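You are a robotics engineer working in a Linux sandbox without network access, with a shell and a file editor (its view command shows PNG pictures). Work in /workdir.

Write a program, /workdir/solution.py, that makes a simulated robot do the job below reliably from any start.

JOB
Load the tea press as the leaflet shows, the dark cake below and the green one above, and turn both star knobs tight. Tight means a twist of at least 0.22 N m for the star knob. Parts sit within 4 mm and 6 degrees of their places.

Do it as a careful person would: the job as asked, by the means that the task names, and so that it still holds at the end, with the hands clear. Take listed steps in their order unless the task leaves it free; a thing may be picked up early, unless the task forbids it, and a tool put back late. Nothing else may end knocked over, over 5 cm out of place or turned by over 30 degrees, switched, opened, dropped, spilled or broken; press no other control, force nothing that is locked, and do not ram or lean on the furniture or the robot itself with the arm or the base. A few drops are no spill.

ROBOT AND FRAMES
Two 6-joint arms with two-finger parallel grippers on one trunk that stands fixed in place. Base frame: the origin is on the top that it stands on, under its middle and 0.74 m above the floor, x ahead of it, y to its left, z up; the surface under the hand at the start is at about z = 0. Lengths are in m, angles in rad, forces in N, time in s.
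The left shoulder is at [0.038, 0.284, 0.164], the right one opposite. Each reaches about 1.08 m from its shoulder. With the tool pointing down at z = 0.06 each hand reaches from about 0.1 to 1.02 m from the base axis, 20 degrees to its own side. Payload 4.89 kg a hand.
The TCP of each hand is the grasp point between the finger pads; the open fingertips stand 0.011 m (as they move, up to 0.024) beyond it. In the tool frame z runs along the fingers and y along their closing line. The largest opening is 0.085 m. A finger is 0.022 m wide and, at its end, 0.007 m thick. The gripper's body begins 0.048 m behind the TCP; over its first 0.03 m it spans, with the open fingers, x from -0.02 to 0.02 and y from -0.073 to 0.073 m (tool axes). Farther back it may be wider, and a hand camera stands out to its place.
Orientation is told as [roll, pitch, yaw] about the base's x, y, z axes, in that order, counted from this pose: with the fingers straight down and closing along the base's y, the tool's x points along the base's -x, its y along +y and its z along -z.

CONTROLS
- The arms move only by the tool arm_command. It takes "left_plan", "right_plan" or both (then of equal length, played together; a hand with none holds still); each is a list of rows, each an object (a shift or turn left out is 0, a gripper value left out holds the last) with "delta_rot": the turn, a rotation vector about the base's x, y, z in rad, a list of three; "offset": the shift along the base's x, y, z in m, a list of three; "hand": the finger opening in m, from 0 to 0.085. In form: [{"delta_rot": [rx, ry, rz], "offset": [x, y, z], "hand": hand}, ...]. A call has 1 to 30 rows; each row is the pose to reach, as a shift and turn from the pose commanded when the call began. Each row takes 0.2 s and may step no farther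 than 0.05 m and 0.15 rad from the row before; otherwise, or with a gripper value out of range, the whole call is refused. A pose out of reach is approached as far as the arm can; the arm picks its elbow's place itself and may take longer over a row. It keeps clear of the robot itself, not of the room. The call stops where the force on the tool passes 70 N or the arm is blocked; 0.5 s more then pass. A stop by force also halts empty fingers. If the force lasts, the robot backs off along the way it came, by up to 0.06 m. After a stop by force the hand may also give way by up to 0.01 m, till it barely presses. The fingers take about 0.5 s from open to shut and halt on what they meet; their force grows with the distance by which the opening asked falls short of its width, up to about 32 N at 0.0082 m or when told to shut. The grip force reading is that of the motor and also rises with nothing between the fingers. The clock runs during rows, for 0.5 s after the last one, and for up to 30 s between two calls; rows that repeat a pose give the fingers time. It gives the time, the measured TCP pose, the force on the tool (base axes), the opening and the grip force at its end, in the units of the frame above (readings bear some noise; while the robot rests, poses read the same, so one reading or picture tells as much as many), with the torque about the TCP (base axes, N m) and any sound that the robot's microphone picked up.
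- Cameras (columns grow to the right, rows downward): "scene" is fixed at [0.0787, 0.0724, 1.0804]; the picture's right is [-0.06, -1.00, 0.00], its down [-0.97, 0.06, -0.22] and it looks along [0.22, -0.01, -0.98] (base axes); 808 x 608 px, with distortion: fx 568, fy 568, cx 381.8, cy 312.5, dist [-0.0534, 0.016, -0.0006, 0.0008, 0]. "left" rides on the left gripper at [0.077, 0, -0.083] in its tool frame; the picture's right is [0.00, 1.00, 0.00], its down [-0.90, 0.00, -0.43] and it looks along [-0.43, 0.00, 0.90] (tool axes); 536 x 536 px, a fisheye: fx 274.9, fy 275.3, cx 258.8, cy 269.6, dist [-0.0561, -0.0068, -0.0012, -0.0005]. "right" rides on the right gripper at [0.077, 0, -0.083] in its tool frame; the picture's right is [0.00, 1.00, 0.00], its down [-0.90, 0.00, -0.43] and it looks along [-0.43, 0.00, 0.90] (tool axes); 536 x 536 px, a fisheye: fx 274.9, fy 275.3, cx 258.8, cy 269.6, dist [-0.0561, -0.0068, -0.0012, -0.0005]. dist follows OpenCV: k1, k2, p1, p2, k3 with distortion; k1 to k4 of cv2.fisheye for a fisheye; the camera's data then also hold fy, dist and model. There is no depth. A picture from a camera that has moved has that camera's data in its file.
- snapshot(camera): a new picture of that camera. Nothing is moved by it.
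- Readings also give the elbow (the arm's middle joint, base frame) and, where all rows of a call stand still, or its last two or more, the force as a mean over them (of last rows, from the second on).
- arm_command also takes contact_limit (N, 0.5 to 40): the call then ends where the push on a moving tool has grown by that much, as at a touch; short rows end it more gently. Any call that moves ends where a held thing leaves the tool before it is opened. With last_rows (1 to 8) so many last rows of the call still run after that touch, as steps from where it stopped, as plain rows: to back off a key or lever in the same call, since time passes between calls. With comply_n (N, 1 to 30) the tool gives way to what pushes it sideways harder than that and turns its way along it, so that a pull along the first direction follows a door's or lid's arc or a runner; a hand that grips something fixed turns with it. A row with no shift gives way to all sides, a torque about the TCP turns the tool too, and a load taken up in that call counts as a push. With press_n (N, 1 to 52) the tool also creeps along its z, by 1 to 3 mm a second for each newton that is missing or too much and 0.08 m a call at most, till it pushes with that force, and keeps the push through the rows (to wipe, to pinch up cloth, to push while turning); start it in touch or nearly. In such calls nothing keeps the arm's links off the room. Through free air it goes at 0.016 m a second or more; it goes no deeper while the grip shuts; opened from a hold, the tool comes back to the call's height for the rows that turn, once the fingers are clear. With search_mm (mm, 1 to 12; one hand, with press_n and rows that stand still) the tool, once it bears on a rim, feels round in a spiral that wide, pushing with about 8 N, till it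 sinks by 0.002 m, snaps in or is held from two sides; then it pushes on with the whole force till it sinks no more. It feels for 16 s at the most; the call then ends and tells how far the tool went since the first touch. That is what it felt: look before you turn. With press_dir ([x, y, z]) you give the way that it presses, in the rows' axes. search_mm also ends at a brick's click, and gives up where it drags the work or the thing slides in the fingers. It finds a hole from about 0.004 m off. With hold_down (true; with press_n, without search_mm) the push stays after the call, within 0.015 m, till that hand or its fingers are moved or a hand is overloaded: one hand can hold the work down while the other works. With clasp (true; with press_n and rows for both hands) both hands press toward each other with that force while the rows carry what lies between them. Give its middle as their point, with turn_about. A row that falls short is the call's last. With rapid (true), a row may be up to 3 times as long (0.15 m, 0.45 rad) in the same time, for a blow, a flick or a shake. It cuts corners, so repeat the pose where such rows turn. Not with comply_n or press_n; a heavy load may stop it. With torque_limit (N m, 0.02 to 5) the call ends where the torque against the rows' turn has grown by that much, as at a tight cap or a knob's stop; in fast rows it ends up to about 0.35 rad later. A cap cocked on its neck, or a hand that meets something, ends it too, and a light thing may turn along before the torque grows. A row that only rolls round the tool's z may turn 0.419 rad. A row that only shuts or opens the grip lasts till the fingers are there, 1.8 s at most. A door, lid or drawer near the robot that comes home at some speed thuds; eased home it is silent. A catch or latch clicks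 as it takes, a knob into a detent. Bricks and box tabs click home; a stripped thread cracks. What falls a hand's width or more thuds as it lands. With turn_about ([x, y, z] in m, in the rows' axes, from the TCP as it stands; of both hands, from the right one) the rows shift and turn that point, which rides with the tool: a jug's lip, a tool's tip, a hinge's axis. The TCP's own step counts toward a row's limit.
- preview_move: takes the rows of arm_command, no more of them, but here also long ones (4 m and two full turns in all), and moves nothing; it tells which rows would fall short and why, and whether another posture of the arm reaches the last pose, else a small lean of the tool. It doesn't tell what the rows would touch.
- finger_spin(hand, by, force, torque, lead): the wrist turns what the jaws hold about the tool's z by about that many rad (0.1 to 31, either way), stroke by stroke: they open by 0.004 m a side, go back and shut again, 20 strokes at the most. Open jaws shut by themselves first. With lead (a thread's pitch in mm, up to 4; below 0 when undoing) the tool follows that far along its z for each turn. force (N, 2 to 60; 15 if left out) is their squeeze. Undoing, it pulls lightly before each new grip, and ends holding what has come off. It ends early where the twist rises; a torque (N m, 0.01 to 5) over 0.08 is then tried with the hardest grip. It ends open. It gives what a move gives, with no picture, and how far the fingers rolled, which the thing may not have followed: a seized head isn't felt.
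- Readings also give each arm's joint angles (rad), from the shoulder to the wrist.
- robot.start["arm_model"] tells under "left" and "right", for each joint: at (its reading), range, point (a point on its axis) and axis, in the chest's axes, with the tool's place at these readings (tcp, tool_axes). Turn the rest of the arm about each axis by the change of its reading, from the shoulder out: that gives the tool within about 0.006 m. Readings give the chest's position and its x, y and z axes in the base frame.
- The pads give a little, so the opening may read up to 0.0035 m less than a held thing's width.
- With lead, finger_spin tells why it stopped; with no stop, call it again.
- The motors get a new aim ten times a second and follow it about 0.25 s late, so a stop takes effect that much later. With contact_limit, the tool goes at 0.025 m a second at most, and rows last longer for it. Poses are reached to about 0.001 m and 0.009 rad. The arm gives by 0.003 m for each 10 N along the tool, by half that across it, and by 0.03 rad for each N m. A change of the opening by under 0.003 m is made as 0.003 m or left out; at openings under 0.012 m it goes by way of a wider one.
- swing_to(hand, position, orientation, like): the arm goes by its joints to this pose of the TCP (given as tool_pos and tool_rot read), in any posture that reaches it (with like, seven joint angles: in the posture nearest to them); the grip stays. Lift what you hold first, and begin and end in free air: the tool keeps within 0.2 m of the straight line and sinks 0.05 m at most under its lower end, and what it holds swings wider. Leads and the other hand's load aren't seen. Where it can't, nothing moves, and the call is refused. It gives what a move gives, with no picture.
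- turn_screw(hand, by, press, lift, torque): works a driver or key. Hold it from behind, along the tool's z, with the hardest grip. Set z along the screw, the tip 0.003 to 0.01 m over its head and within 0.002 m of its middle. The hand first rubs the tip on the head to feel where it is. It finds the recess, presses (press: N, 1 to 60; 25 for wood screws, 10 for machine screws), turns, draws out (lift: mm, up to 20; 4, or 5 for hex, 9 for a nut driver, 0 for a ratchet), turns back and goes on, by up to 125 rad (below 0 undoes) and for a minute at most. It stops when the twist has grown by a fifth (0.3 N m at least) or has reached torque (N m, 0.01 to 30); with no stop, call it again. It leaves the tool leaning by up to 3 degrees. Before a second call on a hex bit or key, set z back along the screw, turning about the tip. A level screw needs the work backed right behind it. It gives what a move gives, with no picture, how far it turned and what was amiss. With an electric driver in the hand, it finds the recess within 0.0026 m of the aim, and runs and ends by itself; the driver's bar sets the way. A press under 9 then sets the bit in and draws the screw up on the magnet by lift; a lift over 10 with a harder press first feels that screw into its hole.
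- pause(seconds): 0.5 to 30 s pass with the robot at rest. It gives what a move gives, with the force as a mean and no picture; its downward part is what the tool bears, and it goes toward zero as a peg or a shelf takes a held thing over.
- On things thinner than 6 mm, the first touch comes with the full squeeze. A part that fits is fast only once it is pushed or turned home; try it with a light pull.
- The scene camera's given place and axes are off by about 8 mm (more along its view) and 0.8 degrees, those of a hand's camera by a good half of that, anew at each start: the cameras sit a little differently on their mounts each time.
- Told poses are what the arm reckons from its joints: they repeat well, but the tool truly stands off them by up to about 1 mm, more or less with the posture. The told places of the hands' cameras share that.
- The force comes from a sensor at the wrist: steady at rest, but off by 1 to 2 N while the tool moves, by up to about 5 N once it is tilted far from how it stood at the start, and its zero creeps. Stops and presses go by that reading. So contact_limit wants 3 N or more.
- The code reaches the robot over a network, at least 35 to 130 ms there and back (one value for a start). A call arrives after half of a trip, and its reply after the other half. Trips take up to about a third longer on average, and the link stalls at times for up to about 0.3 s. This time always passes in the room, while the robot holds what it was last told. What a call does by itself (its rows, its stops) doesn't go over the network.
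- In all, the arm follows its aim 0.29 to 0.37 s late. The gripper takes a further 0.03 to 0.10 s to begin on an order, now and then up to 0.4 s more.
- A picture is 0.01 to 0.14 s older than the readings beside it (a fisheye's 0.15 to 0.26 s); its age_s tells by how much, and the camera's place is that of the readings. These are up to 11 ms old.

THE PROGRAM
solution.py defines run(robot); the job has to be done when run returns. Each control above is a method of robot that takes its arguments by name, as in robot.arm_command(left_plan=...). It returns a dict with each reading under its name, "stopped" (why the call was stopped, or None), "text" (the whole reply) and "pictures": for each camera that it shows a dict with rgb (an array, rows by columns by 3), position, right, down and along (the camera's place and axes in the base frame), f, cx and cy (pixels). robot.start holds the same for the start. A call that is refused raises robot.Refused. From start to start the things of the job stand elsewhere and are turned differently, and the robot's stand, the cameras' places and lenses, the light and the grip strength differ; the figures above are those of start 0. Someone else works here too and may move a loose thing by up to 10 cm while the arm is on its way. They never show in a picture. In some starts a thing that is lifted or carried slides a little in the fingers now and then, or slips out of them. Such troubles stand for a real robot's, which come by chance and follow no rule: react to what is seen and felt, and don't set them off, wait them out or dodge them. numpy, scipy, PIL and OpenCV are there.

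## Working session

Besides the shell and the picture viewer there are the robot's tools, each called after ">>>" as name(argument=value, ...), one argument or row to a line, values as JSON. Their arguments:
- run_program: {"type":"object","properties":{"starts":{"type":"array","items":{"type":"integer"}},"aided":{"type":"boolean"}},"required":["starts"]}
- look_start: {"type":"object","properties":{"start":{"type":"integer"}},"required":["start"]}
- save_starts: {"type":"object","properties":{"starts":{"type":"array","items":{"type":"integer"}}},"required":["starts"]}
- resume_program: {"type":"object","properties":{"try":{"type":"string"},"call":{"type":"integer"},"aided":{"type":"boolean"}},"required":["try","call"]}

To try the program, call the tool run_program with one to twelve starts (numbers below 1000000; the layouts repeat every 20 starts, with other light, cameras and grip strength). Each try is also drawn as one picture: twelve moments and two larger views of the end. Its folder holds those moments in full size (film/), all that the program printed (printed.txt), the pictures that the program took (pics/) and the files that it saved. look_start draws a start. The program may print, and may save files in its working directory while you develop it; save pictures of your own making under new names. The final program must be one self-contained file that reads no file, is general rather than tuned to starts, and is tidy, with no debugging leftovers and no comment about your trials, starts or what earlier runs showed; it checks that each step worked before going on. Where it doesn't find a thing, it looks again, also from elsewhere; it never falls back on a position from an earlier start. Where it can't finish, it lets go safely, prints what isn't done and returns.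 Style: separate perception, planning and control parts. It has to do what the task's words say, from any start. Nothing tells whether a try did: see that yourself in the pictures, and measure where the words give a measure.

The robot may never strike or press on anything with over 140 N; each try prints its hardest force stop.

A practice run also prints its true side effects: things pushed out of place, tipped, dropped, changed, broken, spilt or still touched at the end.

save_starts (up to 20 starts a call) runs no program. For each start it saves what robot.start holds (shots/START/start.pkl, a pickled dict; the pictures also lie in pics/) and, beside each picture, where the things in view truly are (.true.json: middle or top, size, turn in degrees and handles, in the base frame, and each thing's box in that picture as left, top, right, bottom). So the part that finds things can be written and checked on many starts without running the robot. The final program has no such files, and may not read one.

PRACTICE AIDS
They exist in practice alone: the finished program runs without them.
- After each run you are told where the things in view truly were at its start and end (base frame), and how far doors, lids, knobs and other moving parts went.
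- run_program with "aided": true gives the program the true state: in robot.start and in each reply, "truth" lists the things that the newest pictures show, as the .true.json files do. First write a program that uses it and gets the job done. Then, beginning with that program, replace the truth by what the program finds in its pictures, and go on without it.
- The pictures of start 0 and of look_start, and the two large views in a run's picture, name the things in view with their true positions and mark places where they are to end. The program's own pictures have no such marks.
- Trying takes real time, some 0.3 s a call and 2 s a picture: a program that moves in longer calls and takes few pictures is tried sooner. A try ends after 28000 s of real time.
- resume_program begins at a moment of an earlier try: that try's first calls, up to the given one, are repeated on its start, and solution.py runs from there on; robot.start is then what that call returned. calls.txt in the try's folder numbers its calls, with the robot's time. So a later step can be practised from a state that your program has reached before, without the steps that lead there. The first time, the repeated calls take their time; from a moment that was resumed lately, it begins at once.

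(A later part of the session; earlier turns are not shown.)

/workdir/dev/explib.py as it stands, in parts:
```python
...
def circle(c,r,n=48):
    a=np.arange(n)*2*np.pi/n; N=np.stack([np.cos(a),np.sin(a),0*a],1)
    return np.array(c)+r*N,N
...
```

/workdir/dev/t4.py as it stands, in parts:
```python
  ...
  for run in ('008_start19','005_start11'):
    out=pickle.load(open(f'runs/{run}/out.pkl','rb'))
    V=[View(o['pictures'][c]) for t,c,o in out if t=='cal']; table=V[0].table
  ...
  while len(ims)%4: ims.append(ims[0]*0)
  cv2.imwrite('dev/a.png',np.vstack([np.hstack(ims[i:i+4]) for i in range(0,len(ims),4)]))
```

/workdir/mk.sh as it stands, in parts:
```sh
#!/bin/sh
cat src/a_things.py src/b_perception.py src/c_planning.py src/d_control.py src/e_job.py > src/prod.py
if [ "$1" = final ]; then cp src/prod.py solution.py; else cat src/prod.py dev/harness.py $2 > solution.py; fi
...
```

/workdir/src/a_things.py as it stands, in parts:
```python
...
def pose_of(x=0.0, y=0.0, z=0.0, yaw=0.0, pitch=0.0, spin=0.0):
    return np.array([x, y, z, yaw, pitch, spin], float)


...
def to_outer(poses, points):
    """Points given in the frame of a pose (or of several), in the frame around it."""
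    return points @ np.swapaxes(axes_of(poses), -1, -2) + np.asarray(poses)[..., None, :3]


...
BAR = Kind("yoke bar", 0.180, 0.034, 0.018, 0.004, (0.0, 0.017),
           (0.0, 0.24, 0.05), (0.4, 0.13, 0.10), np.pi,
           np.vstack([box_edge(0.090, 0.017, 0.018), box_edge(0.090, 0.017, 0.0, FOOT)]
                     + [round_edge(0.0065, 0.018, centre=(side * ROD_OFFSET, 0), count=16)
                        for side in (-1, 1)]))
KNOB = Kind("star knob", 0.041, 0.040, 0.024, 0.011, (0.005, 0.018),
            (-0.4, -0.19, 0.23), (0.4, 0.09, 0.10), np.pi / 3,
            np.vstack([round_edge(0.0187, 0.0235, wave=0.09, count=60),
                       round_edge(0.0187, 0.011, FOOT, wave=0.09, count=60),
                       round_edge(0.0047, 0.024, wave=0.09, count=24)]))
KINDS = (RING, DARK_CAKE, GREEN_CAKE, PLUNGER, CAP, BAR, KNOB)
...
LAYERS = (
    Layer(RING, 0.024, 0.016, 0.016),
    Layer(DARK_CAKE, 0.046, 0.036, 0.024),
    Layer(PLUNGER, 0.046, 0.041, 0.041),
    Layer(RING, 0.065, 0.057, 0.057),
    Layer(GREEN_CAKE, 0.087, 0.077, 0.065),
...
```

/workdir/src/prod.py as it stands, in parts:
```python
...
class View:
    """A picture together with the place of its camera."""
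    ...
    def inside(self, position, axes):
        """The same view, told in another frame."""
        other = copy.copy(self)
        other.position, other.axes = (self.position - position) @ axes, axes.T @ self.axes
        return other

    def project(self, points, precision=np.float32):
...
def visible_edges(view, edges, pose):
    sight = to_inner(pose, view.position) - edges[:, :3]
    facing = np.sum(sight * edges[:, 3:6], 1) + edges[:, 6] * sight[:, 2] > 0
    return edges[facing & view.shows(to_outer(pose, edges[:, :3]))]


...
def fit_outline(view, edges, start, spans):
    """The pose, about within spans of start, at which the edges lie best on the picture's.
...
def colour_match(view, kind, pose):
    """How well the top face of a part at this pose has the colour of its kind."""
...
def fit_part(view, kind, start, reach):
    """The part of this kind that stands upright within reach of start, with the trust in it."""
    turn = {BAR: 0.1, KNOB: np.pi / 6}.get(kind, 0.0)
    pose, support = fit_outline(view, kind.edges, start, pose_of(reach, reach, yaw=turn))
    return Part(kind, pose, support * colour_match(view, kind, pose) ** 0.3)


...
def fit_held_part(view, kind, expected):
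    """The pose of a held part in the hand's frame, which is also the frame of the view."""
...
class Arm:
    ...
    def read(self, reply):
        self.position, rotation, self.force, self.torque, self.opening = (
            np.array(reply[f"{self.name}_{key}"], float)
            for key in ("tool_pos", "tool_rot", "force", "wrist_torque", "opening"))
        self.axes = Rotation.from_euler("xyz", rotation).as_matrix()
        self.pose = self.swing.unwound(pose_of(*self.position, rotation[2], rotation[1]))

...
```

View /workdir/runs/019_start2/film.png

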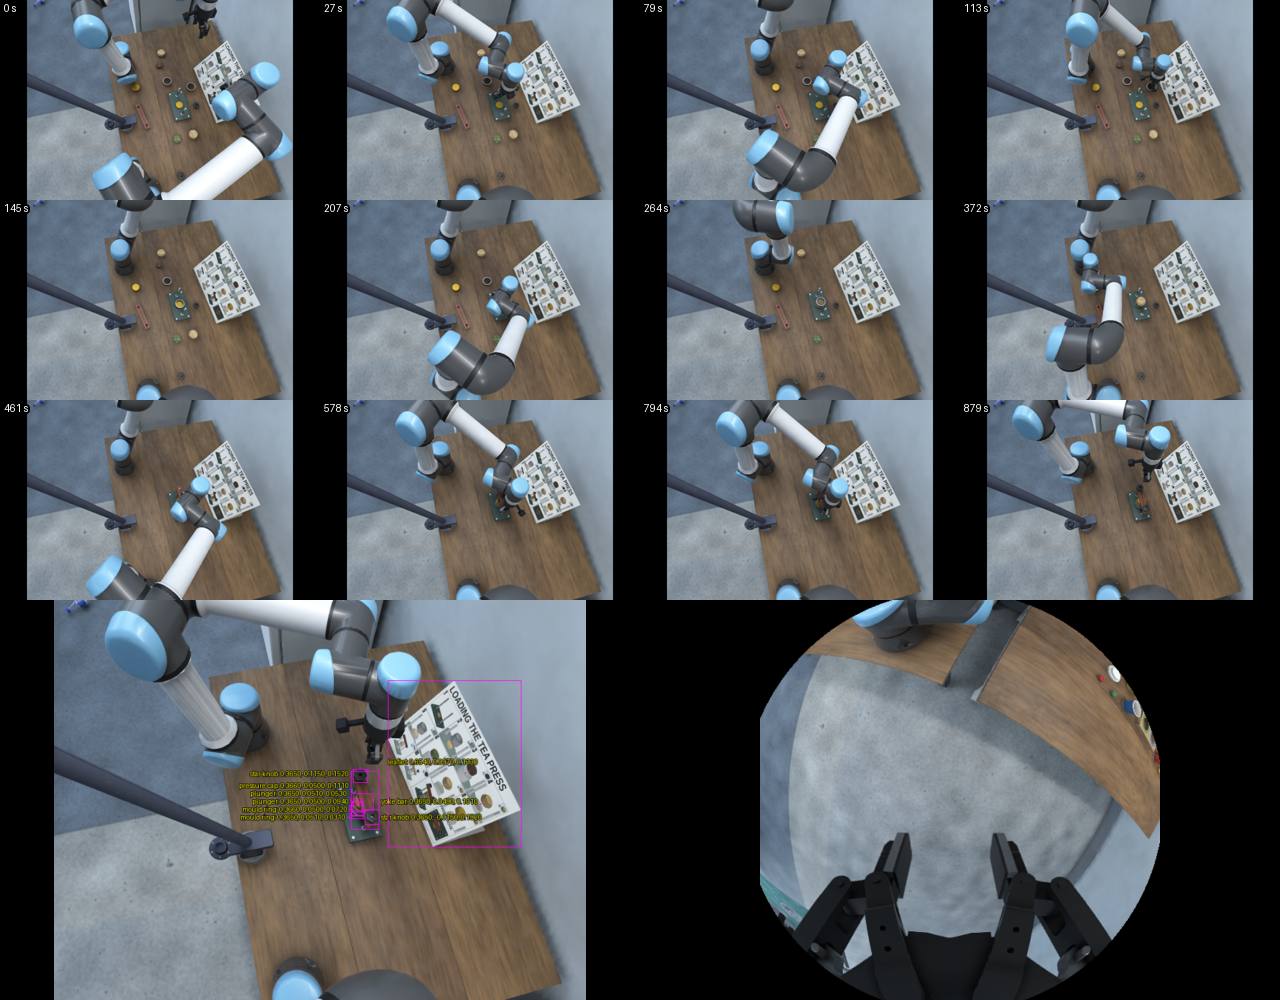

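```bash
cd /workdir; cut -c1-200 runs/019_start3/log.txt; sed 's/\[(\[.*//' runs/019_start4/log.txt | cut -c1-200; ls runs/019_start3; tail -12 runs/019_start3/calls.txt | cut -c1-300
```

```text
[53 86] survey [array([ 0.1659, -0.0007,  1.5718]), array([ 0.1641, -0.0006,  1.5691])] leaflet [ 0.3612 -0.0859  0.     -0.0855  0.      0.    ] 
      bar(0.036,0.164) t0.67 e17 | ring(0.065,-0.194) t0.97 e1 | ring(0.252,0.076) t0.86 e6 | plunger(0.273,-0.124) t0.96 e1 | plunger(0.342,0.194) t0.92 e1 | knob(0.331,-0.366) t0.87 e2 | green(0.148
[53 86] == mould ring
[55 95] reach right [0.2519 0.0756 0.0298 3.2306 0.    ]
[61 102] close True [0.2555 0.0803 0.     0.    ] 0.75 0.058
[67 112] lower mould ring -0.0001 [ 0.7 -0.1 -1.5] 
[71 115] == dark tea cake
[73 119] reach right [ 0.0416 -0.1024  0.0321  2.354   0.    ]
[74 119] SEARCH dark tea cake [ 0.0416 -0.1024  0.      0.      0.      0.    ]
[77 124]     knob(0.331,-0.366) t0.87 e2 | ring(0.063,-0.194) t0.96 e1 | plunger(0.273,-0.125) t1.00 e2 | plunger(0.341,0.192) t0.96 e3 | green(0.150,-0.175) t0.93 e2 | cap(0.175,0.195) t0.91 e1 | bar
[79 128] reach right [ 0.0408 -0.1032  0.0321  2.353   0.    ]
[87 138] close False [ 0.0401 -0.1004  0.      0.    ] 0.53 0.0624
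[89 140] reach right [ 0.0401 -0.1004  0.0321  2.352   0.    ]
[92 144] reach right [-0.0422 -0.1306  0.0321  2.352   0.    ]
[100 153] close True [-0.0417 -0.1306  0.      0.    ] 0.68 0.0468
[105 162] lower dark tea cake -0.0008 [0.3 0.  0.8] 
[109 166] == plunger
[111 171] reach right [ 0.2729 -0.1253  0.0288  0.2586  0.    ]
[117 178] close True [ 0.2733 -0.1249  0.      0.    ] 0.88 0.058
[122 185] lower plunger 0.0001 [ 0.2 -0.1  0.6] 
[126 189] == mould ring
[132 218] reach left [ 0.0634 -0.1935  0.0298 -0.7074  0.    ]
[140 227] close True [ 0.0654 -0.1931  0.      0.    ] 0.71 0.058
[141 229] STOP stopped in row 7 (left hand): the held thing left the tool; the commanded pose is now the measured one
[141 229] SOUND heard: thud
[142 230] end 604.5652
[53 83] survey [array([0.3156, 0.0489, 1.5709]), array([0.3147, 0.0489, 1.5711])] leaflet [ 0.5225  0.1406  0.     -0.185   0.      0.    ] 
      knob(0.122,-0.372) t0.53 e162 | ring(0.495,-0.039) t0.53 e299 | ring(0.558,0.317) t0.53 e367 | ring(0.514,0.069) t0.52 e347 | dark(0.036,0.206) t0.70 e3 | plunger(0.427,0.234) t0.99 e1 | knob(0.
[53 83] == mould ring
[55 91] reach right [ 0.1983 -0.0795  0.0298  0.8744  0.    ]
[61 98] close True [ 0.1982 -0.0763  0.      0.    ] 0.71 0.0578
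[65 104] lower mould ring -0.0001 [ 0.2 -0.8 -0.2] 
[69 108] == dark tea cake
[71 112] reach right [0.0356 0.2057 0.0321 1.3106 0.    ]
[79 121] close True [0.0349 0.2084 0.     0.    ] 0.72 0.0464
[85 131] lower dark tea cake -0.0006 [-0.1 -0.6  1.5] 
[89 135] == plunger
[94 157] reach left [ 0.4268  0.2339  0.0288 -0.1798  0.    ]
[100 164] close True [0.4268 0.2322 0.     0.    ] 0.85 0.0581
[106 173] lower plunger 0.0001 [ 0.  -0.7  0.8] 
[110 176] == mould ring
[113 187] preview right hand would fall short: row 30 (row 30: the arm would meet the robot's body; short by 0.014 m and 0.0 rad; no clear posture reaches the last pose from here
[114 187] preview right hand would fall short: row 29, 30 (row 29: joint 6 at its end (1 is at the shoulder); short by 0.015 m and 0.82 rad; no clear posture reaches the last pos
[119 208] reach right [0.1888 0.3652 0.0298 3.3214 0.    ]
[126 217] close True [0.1929 0.3611 0.     0.    ] 0.51 0.0581
[130 224] lower mould ring 0.0 [ 0.1 -0.5 -0.2] 
[134 228] == green tea cake
[136 231] reach right [ 0.3676 -0.1879  0.0321  1.5726  0.    ]
[144 241] close True [ 0.3728 -0.1869  0.      0.    ] 0.82 0.0467
[149 249] lower green tea cake -0.0001 [-0.8  0.4  0.4] 
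[153 252] == plunger
[155 256] reach right [ 0.3632 -0.1128  0.0288  1.0474  0.    ]
[163 265] close True [ 0.3631 -0.1139  0.      0.    ] 0.86 0.0581
[169 274] lower plunger -0.0003 [0.  0.2 1.3] 
[173 278] == pressure cap
[175 281] reach right [0.2919 0.332  0.0268 1.056  0.    ]
[181 288] close True [0.292  0.3318 0.     0.    ] 0.83 0.0581
[187 298] lower pressure cap -0.0004 [ 0.4 -0.2 -1.7] 
[191 301] == yoke bar
[193 304] reach right [0.1629 0.0921 0.0278 1.1292 0.    ]
[201 313] close True [0.1632 0.0928 0.     1.1318] 0.9 0.0338
[207 323] lower yoke bar -0.0003 [ 0.4 -0.3  1.1] 
[211 326] == star knob
[217 357] reach left [ 0.2578 -0.286   0.0341 -1.1601  0.    ]
[225 366] close True [ 0.2598 -0.286   0.      0.1576] 0.94 0.0395
[231 378] knob touch 0.149 [-2.9  7.5  0. ] 
[232 382] first None 0.1477 [-2.8  1.   2.9] 
[233 384] pull 0.0 [-2.6  1.8 -3.8] 
[235 386] == star knob
[240 406] reach right [ 0.3781 -0.3694  0.0341 -0.0249  0.    ]
[248 415] close True [ 0.3792 -0.3694  0.      0.2211] 0.79 0.0395
[253 426] knob touch 0.1485 [ 0.3 -0.6  0.8] 
[254 430] first None 0.1474 [2.4 0.7 2.9] 
[255 432] pull 0.0 [ 4.2  2.1 -1.7] 
[265 453] stroke -1 5.5 None 0.1464 [-0.3  2.5  2.3] [-0.7  2.7  2.5] 0.06 
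[272 467] stroke -1 5.5 None 0.1451 [0.  2.4 0.6] [1.3 0.2 0.1] 0.07 
[278 479] stroke -1 5.5 None 0.1438 [-0.4  3.1  0.3] [-0.3  3.4 -0.1] 0.07 
[285 493] stroke -1 5.5 None 0.1424 [0.1 0.2 0.1] [3.9 0.9 0.5] 0.07 
[292 504] stroke -1 1.8809 None 0.142 [ 3.8  0.7 -0.1] [-0.3  7.4 -0.1] 0.09 
[300 522] stroke 1 5.5 None 0.1461 [-0.8  2.8  2.1] [ 1.2 -0.3  3.2] 0.06 
[305 533] stroke 1 5.5 None 0.1448 [-0.5  2.8  2.1] [3.9 1.2 2.3] 0.06 
[312 547] stroke 1 5.5 None 0.1435 [-0.5  3.4 -0.1] [ 0.4 -0.1  0.6] 0.07 
[319 560] stroke 1 5.5 None 0.1422 [0.1 2.5 2. ] [3.2 1.5 2.2] 0.06 
[325 570] stroke 1 0.6305 None 0.142 [ 0.3 -1.8  3.2] [-3.4 -1.5  3.2] 0.07 
[336 584] touch 0.1392 0.141 0.142 
[341 590] touch 0.1392 0.1414 0.142 
[349 608] stroke 1 5.5 None 0.1401 [ 0.  -0.3  2.8] [2.5 0.9 2.7] 0.06 
[355 619] stroke 1 3.7172 None 0.1392 [1.8 3.1 1.2] [2.7 4.5 1.4] 0.08 
[362 636] stroke -1 5.5 None 0.1397 [-0.7  2.6  0.1] [ 3.2  2.2 -0.1] 0.06 
[369 648] STOP stopped in row 6 (right hand): the torque grew by the amount asked; the commanded pose is now the measured one
[369 648] stroke -1 2.0416 stopped in row 6 (right hand): the torque grew by the amount asked; the commanded pose is now the measured one 0.1393 [ 0.6 -0.3  0. ] [2.  1.2 0.2] -0.1 
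[387 667] nip -1 0.39 [0.15, 0.19, 0.22, 0.15, 0.24, 0.29, 0.15, 0.26, 0.14, 0.34, 0.34, 0.42] 
[393 676] nip 1 0.06 [0.47] 
[401 686] nip -1 0.06 [0.47] 
[403 689] end 1646.5749
calls.txt
film
film.png
log.txt
out.pkl
pics
printed.txt
solution.py
131 213.6 s arm_command
132 217.5 s arm_command
133 217.6 s snapshot
134 219.3 s arm_command
135 220.6 s arm_command
136 221.9 s arm_command
137 224.4 s arm_command
138 226.2 s arm_command
139 226.2 s snapshot
140 227.2 s arm_command
141 229.1 s arm_command
142 230.4 s arm_command
```

```bash
cd /workdir; cat > dev/lib.py <<'E'
import pickle,json,time,sys,glob,re
exec(''.join(open(f'/workdir/src/{n}.py').read() for n in ('a_things','b_perception','c_planning','d_control','e_job')))
np.set_printoptions(precision=1,suppress=True,linewidth=200)
KIND={k.name:k for k in KINDS}
def load(run): return pickle.load(open(f'{run}/out.pkl','rb'))
def view_of(p):
    pic=dict(p['pic']); pic['rgb']=cv2.imdecode(pic['rgb'],cv2.IMREAD_COLOR)
    return View(pic,p['corr'],p['table'])
def hand_view(p):
    v=view_of(p); axes=v.told[1]@p['mount'][1].T
    return v.inside(v.told[0]-axes@p['mount'][0],axes)
def draw(v,p,h=80,k=2,c=None,gain=1.3):
    if c is None: c=v.project(to_outer(p.pose,np.array([[0,0,p.kind.height/2]])))[0].astype(int).clip(h,535-h)
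    im=cv2.resize(v.rgb[c[1]-h:c[1]+h,c[0]-h:c[0]+h,::-1]*gain,None,fx=k,fy=k,interpolation=cv2.INTER_CUBIC).clip(0,255).astype(np.uint8)
    if p is not None:
      for u in v.project(to_outer(p.pose,visible_edges(v,p.kind.edges,p.pose)[:,:3])): cv2.circle(im,tuple(np.round((u-c+h+.5)*k-.5).astype(int).tolist()),1,(255,0,255),-1)
    return im
def sheet(ims,n=4,name='dev/a.png'):
    ims=list(ims)
    while len(ims)%n: ims.append(ims[0]*0)
    cv2.imwrite('/workdir/'+name,np.vstack([np.hstack(ims[i:i+n]) for i in range(0,len(ims),n)]))
def label(im,t):
    cv2.putText(im,t,(3,14),0,0.45,(0,0,0),3); cv2.putText(im,t,(3,14),0,0.45,(255,255,255),1); return im
def true_in_hand(p,name):
    T=[t for t in p['truth'] or [] if t['name']==name]
    if not T: return None
    t=min(T,key=lambda t:np.linalg.norm(np.array(t['centre'])-p['pose'][:3]))
    return (np.array(t['centre'])-p['pose'][:3])@p['axes'], t['tilt']
E
cat > dev/t6.py <<'E'
exec(open('/workdir/dev/lib.py').read())
ims=[]
for run in sys.argv[1:]:
    P=load(run)['pics']; ref=None
    for p in P:
        if p['who'][0] not in('close_on','check_grip'): continue
        kind=KIND[p['held'][0]]; v=hand_view(p); f=fit_held_part(v,kind,p['held'][1]); tr=true_in_hand(p,kind.name)
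        if p['who'][0]=='close_on': ref=f,tr,v; continue
        d=f.pose-ref[0].pose
        print(run[-8:],p['n'],kind.name[:10].ljust(10),'ref',(ref[0].pose-p['held'][1])[:3]*1e3,np.degrees((ref[0].pose-p['held'][1])[4:]),'diff',d[:3]*1e3,np.degrees(d[4:]),round(ref[0].trust,2),round(f.trust,2),'true',tr and ref[1] and (tr[0]-ref[1][0])*1e3,tr and tr[1])
        ims+=[draw(ref[2],ref[0]),draw(v,f)]
sheet(ims[:16])
E
python3 dev/t6.py runs/019_*
```

```text
9_start2 69 mould ring ref [ 0.8  1.2 -0.1] [-0.6  0. ] diff [-0.1  0.1 -0. ] [0. 0.] 0.79 0.51 true [0.  0.1 0.2] 0
9_start2 94 dark tea c ref [-0.5 -0.5  0.8] [-0.6  0. ] diff [ 0.7  0.1 -0.7] [-0.9  0. ] 0.36 0.26 true [-0.8  1.  -0.9] 0
9_start2 112 plunger    ref [ 1.3 -0.3 -0.8] [-2.4  0. ] diff [ 0.1 -0.1 -0. ] [-0.3  0. ] 0.6 0.49 true [-0.3 -0.4 -0.1] 0
9_start2 136 mould ring ref [0.4 1.1 0. ] [-0.6  0. ] diff [-0.8  0.1  0.5] [0.7 0. ] 0.67 0.53 true [-0.3  0.1  0.5] 0
9_start2 159 green tea  ref [ 0.8 -0.2 -0.5] [-1.9  0. ] diff [-0.1 -0.1  0.5] [0.3 0. ] 0.62 0.56 true [ 0.5  0.3 -0. ] 0
9_start2 182 plunger    ref [ 1.   1.2 -0.6] [-2.2  0. ] diff [ 0.7 -0.1 -0.6] [-0.5  0. ] 0.67 0.63 true [ 0.2  0.5 -0.3] 0
9_start2 206 pressure c ref [-0.5 -0.4  1.5] [0.4 0. ] diff [ 0.4  0.3 -0.4] [-0.3  0. ] 0.84 0.87 true [ 0.5 -0.1  0. ] 0
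9_start2 240 yoke bar   ref [ 0.5  0.4 -1.4] [-1.2 -0.6] diff [-0.8 -0.5  1.4] [ 0.7 -0.1] 0.77 0.79 true [-0.2 -0.3  0.2] 0
9_start2 260 star knob  ref [ 8.8 -0.5 -6.5] [-4.6  0.3] diff [-9.1  0.1  7.1] [6.8 0.2] 0.71 0.62 true [-0.1 -0.1 -0.5] 0
9_start2 286 star knob  ref [0.6 0.9 0.3] [-1.   0.5] diff [-1.   0.1  0.3] [ 2.9 -0.5] 0.71 0.77 true [-0.2 -0.6  0.2] 0
9_start3 63 mould ring ref [-0.4 -1.1  0.1] [-1.  0.] diff [0.5 0.  0.5] [-0.9  0. ] 0.4 0.61 true [0.4 0.4 0.3] 0
9_start3 102 dark tea c ref [-1.  -1.1  0.4] [-1.9  0. ] diff [ 5.6  0.2 -5.1] [-22.3   0. ] 0.51 0.57 true [ 0.7 -0.1 -0.4] 0
9_start3 119 plunger    ref [ 1.1 -1.  -0.9] [-2.9  0. ] diff [-0.1  0.3  0. ] [0.2 0. ] 0.55 0.45 true [ 0.5 -0.   0.1] 0
9_start4 63 mould ring ref [ 1.2 -0.8 -0.3] [-1.2  0. ] diff [-0.5 -0.1  0. ] [0.4 0. ] 0.53 0.53 true [ 0.1 -0.6  0.3] 0
9_start4 81 dark tea c ref [ 1.1 -1.  -0.1] [-2.5  0. ] diff [-0.1  0.1  0.2] [0.4 0. ] 0.46 0.28 true [ 0.4 -0.4 -0.3] 0
9_start4 102 plunger    ref [ 0.8 -1.1 -0.3] [-2.2  0. ] diff [ 0.5 -0.  -0.3] [-0.4  0. ] 0.62 0.47 true [-0.2 -0.7 -0. ] 0
9_start4 128 mould ring ref [-1.3 -0.9  0.4] [-0.1  0. ] diff [ 1.7 -0.2 -0.4] [-2.1  0. ] 0.35 0.64 true [-0.4 -0.5 -0.3] 0
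9_start4 146 green tea  ref [-0.4 -0.9  0.8] [-1.7  0. ] diff [-3.8  0.8 -7. ] [-29.5   0. ] 0.67 0.55 true [ 0.8 -0.4 -0.8] 0
9_start4 165 plunger    ref [ 2.  -1.  -1.1] [-2.8  0. ] diff [-0.3  0.2  1. ] [-0.1  0. ] 0.4 0.52 true [ 0.  -0.8  0.7] 0
9_start4 183 pressure c ref [-0.1 -0.9  1.5] [-0.1  0. ] diff [-0.3 -0.   0.2] [0.4 0. ] 0.8 0.83 true [-0.3  0.1  0.2] 0
9_start4 203 yoke bar   ref [-0.1 -0.7 -1.8] [-1.7 -0.1] diff [ 0.5 -0.2  1.5] [1.6 0.1] 0.82 0.77 true [ 0.3 -0.1 -0.2] 0
9_start4 227 star knob  ref [-1.  -1.2  0.3] [ 0.2 -0.6] diff [-0.3  0.1  0.2] [ 1.2 -0.7] 0.75 0.69 true [-0.4  0.7 -0.7] 0
9_start4 251 star knob  ref [-0.  -0.9  0.1] [0.5 0.7] diff [-0.9  0.   0.9] [ 0.4 -0.2] 0.56 0.46 true [-0.1 -1.   0.1] 0
```

View /workdir/dev/a.png

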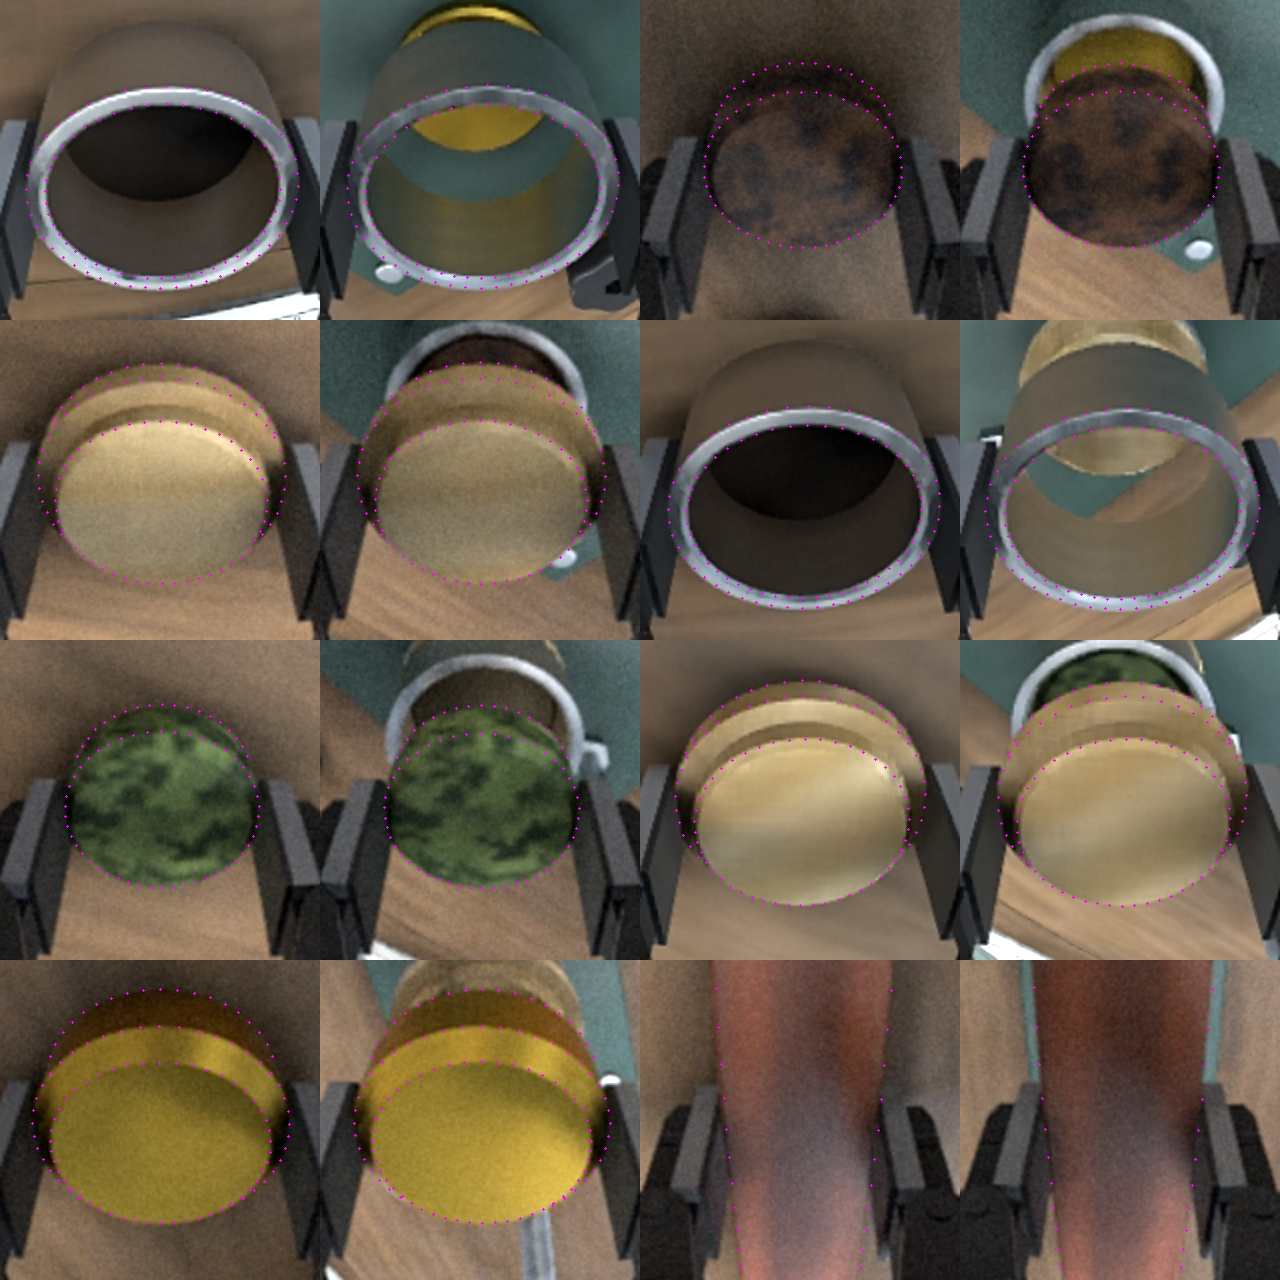

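```bash
cd /workdir; cat > dev/t7.py <<'E'
exec(open('/workdir/dev/lib.py').read())
ims=[]
for run in sys.argv[1:]:
    P=load(run)['pics']; i=0
    for p in P:
        if p['who'][0]=='close_on':
            kind=KIND[p['held'][0]]; v=hand_view(p); tr=true_in_hand(p,kind.name)
            q,s=fit_outline(v,kind.edges,p['held'][1],pose_of(0.015,0.002,spin={KNOB:0.3,BAR:0.01}.get(kind,0)))
            print('      grasp',kind.name[:10].ljust(10),'pre',p['held'][1][0].round(4)*1e3,'fit',q[:2]*1e3,round(s,2),'true',tr[0][:2]*1e3)
        if p['who'][0]!='load': continue
        v=view_of(p); L=LAYERS[i]; i+=1
        f=fit_part(v,L.kind,pose_of(*p['press'][:2],L.seat,p['press'][3]),0.004)
        T=[t for t in p['truth'] if t['name']==L.kind.name]; t=max(T,key=lambda t:t['centre'][2])
        g=fit_part(v,LAYERS[i].kind,pose_of(*p['press'][:2],LAYERS[i].seat,p['press'][3]),0.004) if i<8 else f
        print(run[-8:],L.kind.name[:10].ljust(10),(f.pose[:2]-p['press'][:2])*1e3,'true',(np.array(t['centre'][:2])-np.round((p['press'][:2]-[0.015,0])/0.05)*0.05-[0.015,0])*1e3,round(f.trust,2),round(colour_match(v,L.kind,f.pose),2),'next',round(g.trust,2),round(colour_match(v,g.kind,g.pose),2))
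        ims.append(draw(v,f,h=54,k=3))
sheet(ims[:12])
E
python3 dev/t7.py runs/019_*
```

```text
      grasp mould ring pre -0.1 fit [0.2 1.2] 1.0 true [-0.6 -0. ]
9_start2 mould ring [0.  0.5] true [-0.  1.] 0.83 0.54 next 0.0 0.0
      grasp dark tea c pre -0.1 fit [-0.4  0.8] 0.45 true [ 0.2 -0.3]
9_start2 dark tea c [ 0.  -1.6] true [-0.  0.] 0.77 0.42 next 0.16 0.0
      grasp plunger    pre 0.2 fit [-0.  -0.3] 0.81 true [-0.1  0.1]
9_start2 plunger    [ 0.4 -0.6] true [-0.  0.] 0.88 0.68 next 0.13 0.01
      grasp mould ring pre 0.7 fit [0.7 1.2] 1.0 true [0.  0.4]
9_start2 mould ring [0.5 1.9] true [-0.  2.] 0.82 0.51 next 0.29 0.04
      grasp green tea  pre -0.0 fit [-0.3 -0.1] 0.72 true [-0.3  0.1]
9_start2 green tea  [ 0.5 -1.3] true [-0. -1.] 0.95 0.9 next 0.06 0.0
      grasp plunger    pre -0.3 fit [-0.6  1.2] 0.92 true [-1.1 -0.2]
9_start2 plunger    [-0.6 -0.4] true [-1.  0.] 0.92 0.79 next 0.27 0.06
      grasp pressure c pre 0.1 fit [ 0.7 -0.5] 0.87 true [-0.4  0.3]
9_start2 pressure c [ 0.8 -0.4] true [1. 0.] 0.93 0.95 next 0.19 0.12
      grasp yoke bar   pre 6.4 fit [7.5 0.2] 0.68 true [ 1.2 -0.1]
      grasp yoke bar   pre 0.3 fit [0.7 0.4] 0.85 true [-0.1  0.2]
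9_start2 yoke bar   [ 0.6 -0.5] true [-0. -1.] 0.81 0.81 next 0.81 0.81
      grasp star knob  pre 0.1 fit [ 1.3 -0.2] 0.73 true [-0.2  0. ]
      grasp star knob  pre 0.6 fit [1.1 1. ] 0.78 true [0.3 0.4]
      grasp mould ring pre 0.1 fit [-0.7 -1.1] 0.92 true [-0.4 -0.5]
9_start3 mould ring [-0.6 -0.5] true [-1. -1.] 0.81 0.5 next 0.0 0.0
      grasp dark tea c pre -0.6 fit [-1.6 -0.8] 0.66 true [-1.3  0. ]
9_start3 dark tea c [-0.3  2.9] true [-0. -1.] 0.94 0.81 next 0.24 0.01
      grasp plunger    pre 0.1 fit [-0.6 -1. ] 0.84 true [0.7 0. ]
9_start3 plunger    [-0.5  0.2] true [-0.  0.] 0.89 0.82 next 0.19 0.03
      grasp mould ring pre 0.1 fit [-0.4 -0.9] 0.89 true [-1.1 -0.7]
      grasp mould ring pre -0.3 fit [ 0.1 -0.9] 0.98 true [-0.1  0.3]
9_start4 mould ring [-0.4 -0.7] true [-0. -1.] 0.82 0.51 next 0.0 0.0
      grasp dark tea c pre 0.0 fit [ 0.4 -1. ] 0.78 true [0.3 0.5]
9_start4 dark tea c [-1.1 -0.4] true [-0.  0.] 0.93 0.78 next 0.19 0.0
      grasp plunger    pre -0.3 fit [-0.6 -1.1] 0.95 true [-1.3  0.4]
9_start4 plunger    [-0.2 -1.1] true [-0. -2.] 0.85 0.64 next 0.34 0.12
      grasp mould ring pre -0.3 fit [-1.5 -1. ] 0.9 true [-0.4  0.3]
9_start4 mould ring [-0.1 -0.9] true [-0. -1.] 0.82 0.52 next 0.27 0.03
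      grasp green tea  pre -0.1 fit [-0.5 -0.8] 0.69 true [-0.2  0.7]
9_start4 green tea  [-4.  2.] true [-2.  0.] 0.94 0.86 next 0.05 0.0
      grasp plunger    pre 0.6 fit [ 0.9 -0.7] 0.7 true [1.3 0.8]
9_start4 plunger    [-0.2 -0.9] true [-0. -1.] 0.84 0.68 next 0.23 0.04
      grasp pressure c pre 0.1 fit [ 0.8 -1. ] 0.89 true [1.1 0.3]
9_start4 pressure c [-0.4  0.4] true [-1.  0.] 0.92 0.94 next 0.16 0.13
      grasp yoke bar   pre 0.2 fit [ 0.4 -0.5] 0.8 true [-0.2  0.3]
9_start4 yoke bar   [-0.4 -0.2] true [-0. -1.] 0.83 0.83 next 0.83 0.83
      grasp star knob  pre -0.3 fit [-1.  -1.2] 0.82 true [-1.5 -0.2]
      grasp star knob  pre -0.6 fit [-0.4 -0.9] 0.82 true [-0.8  0.8]
```

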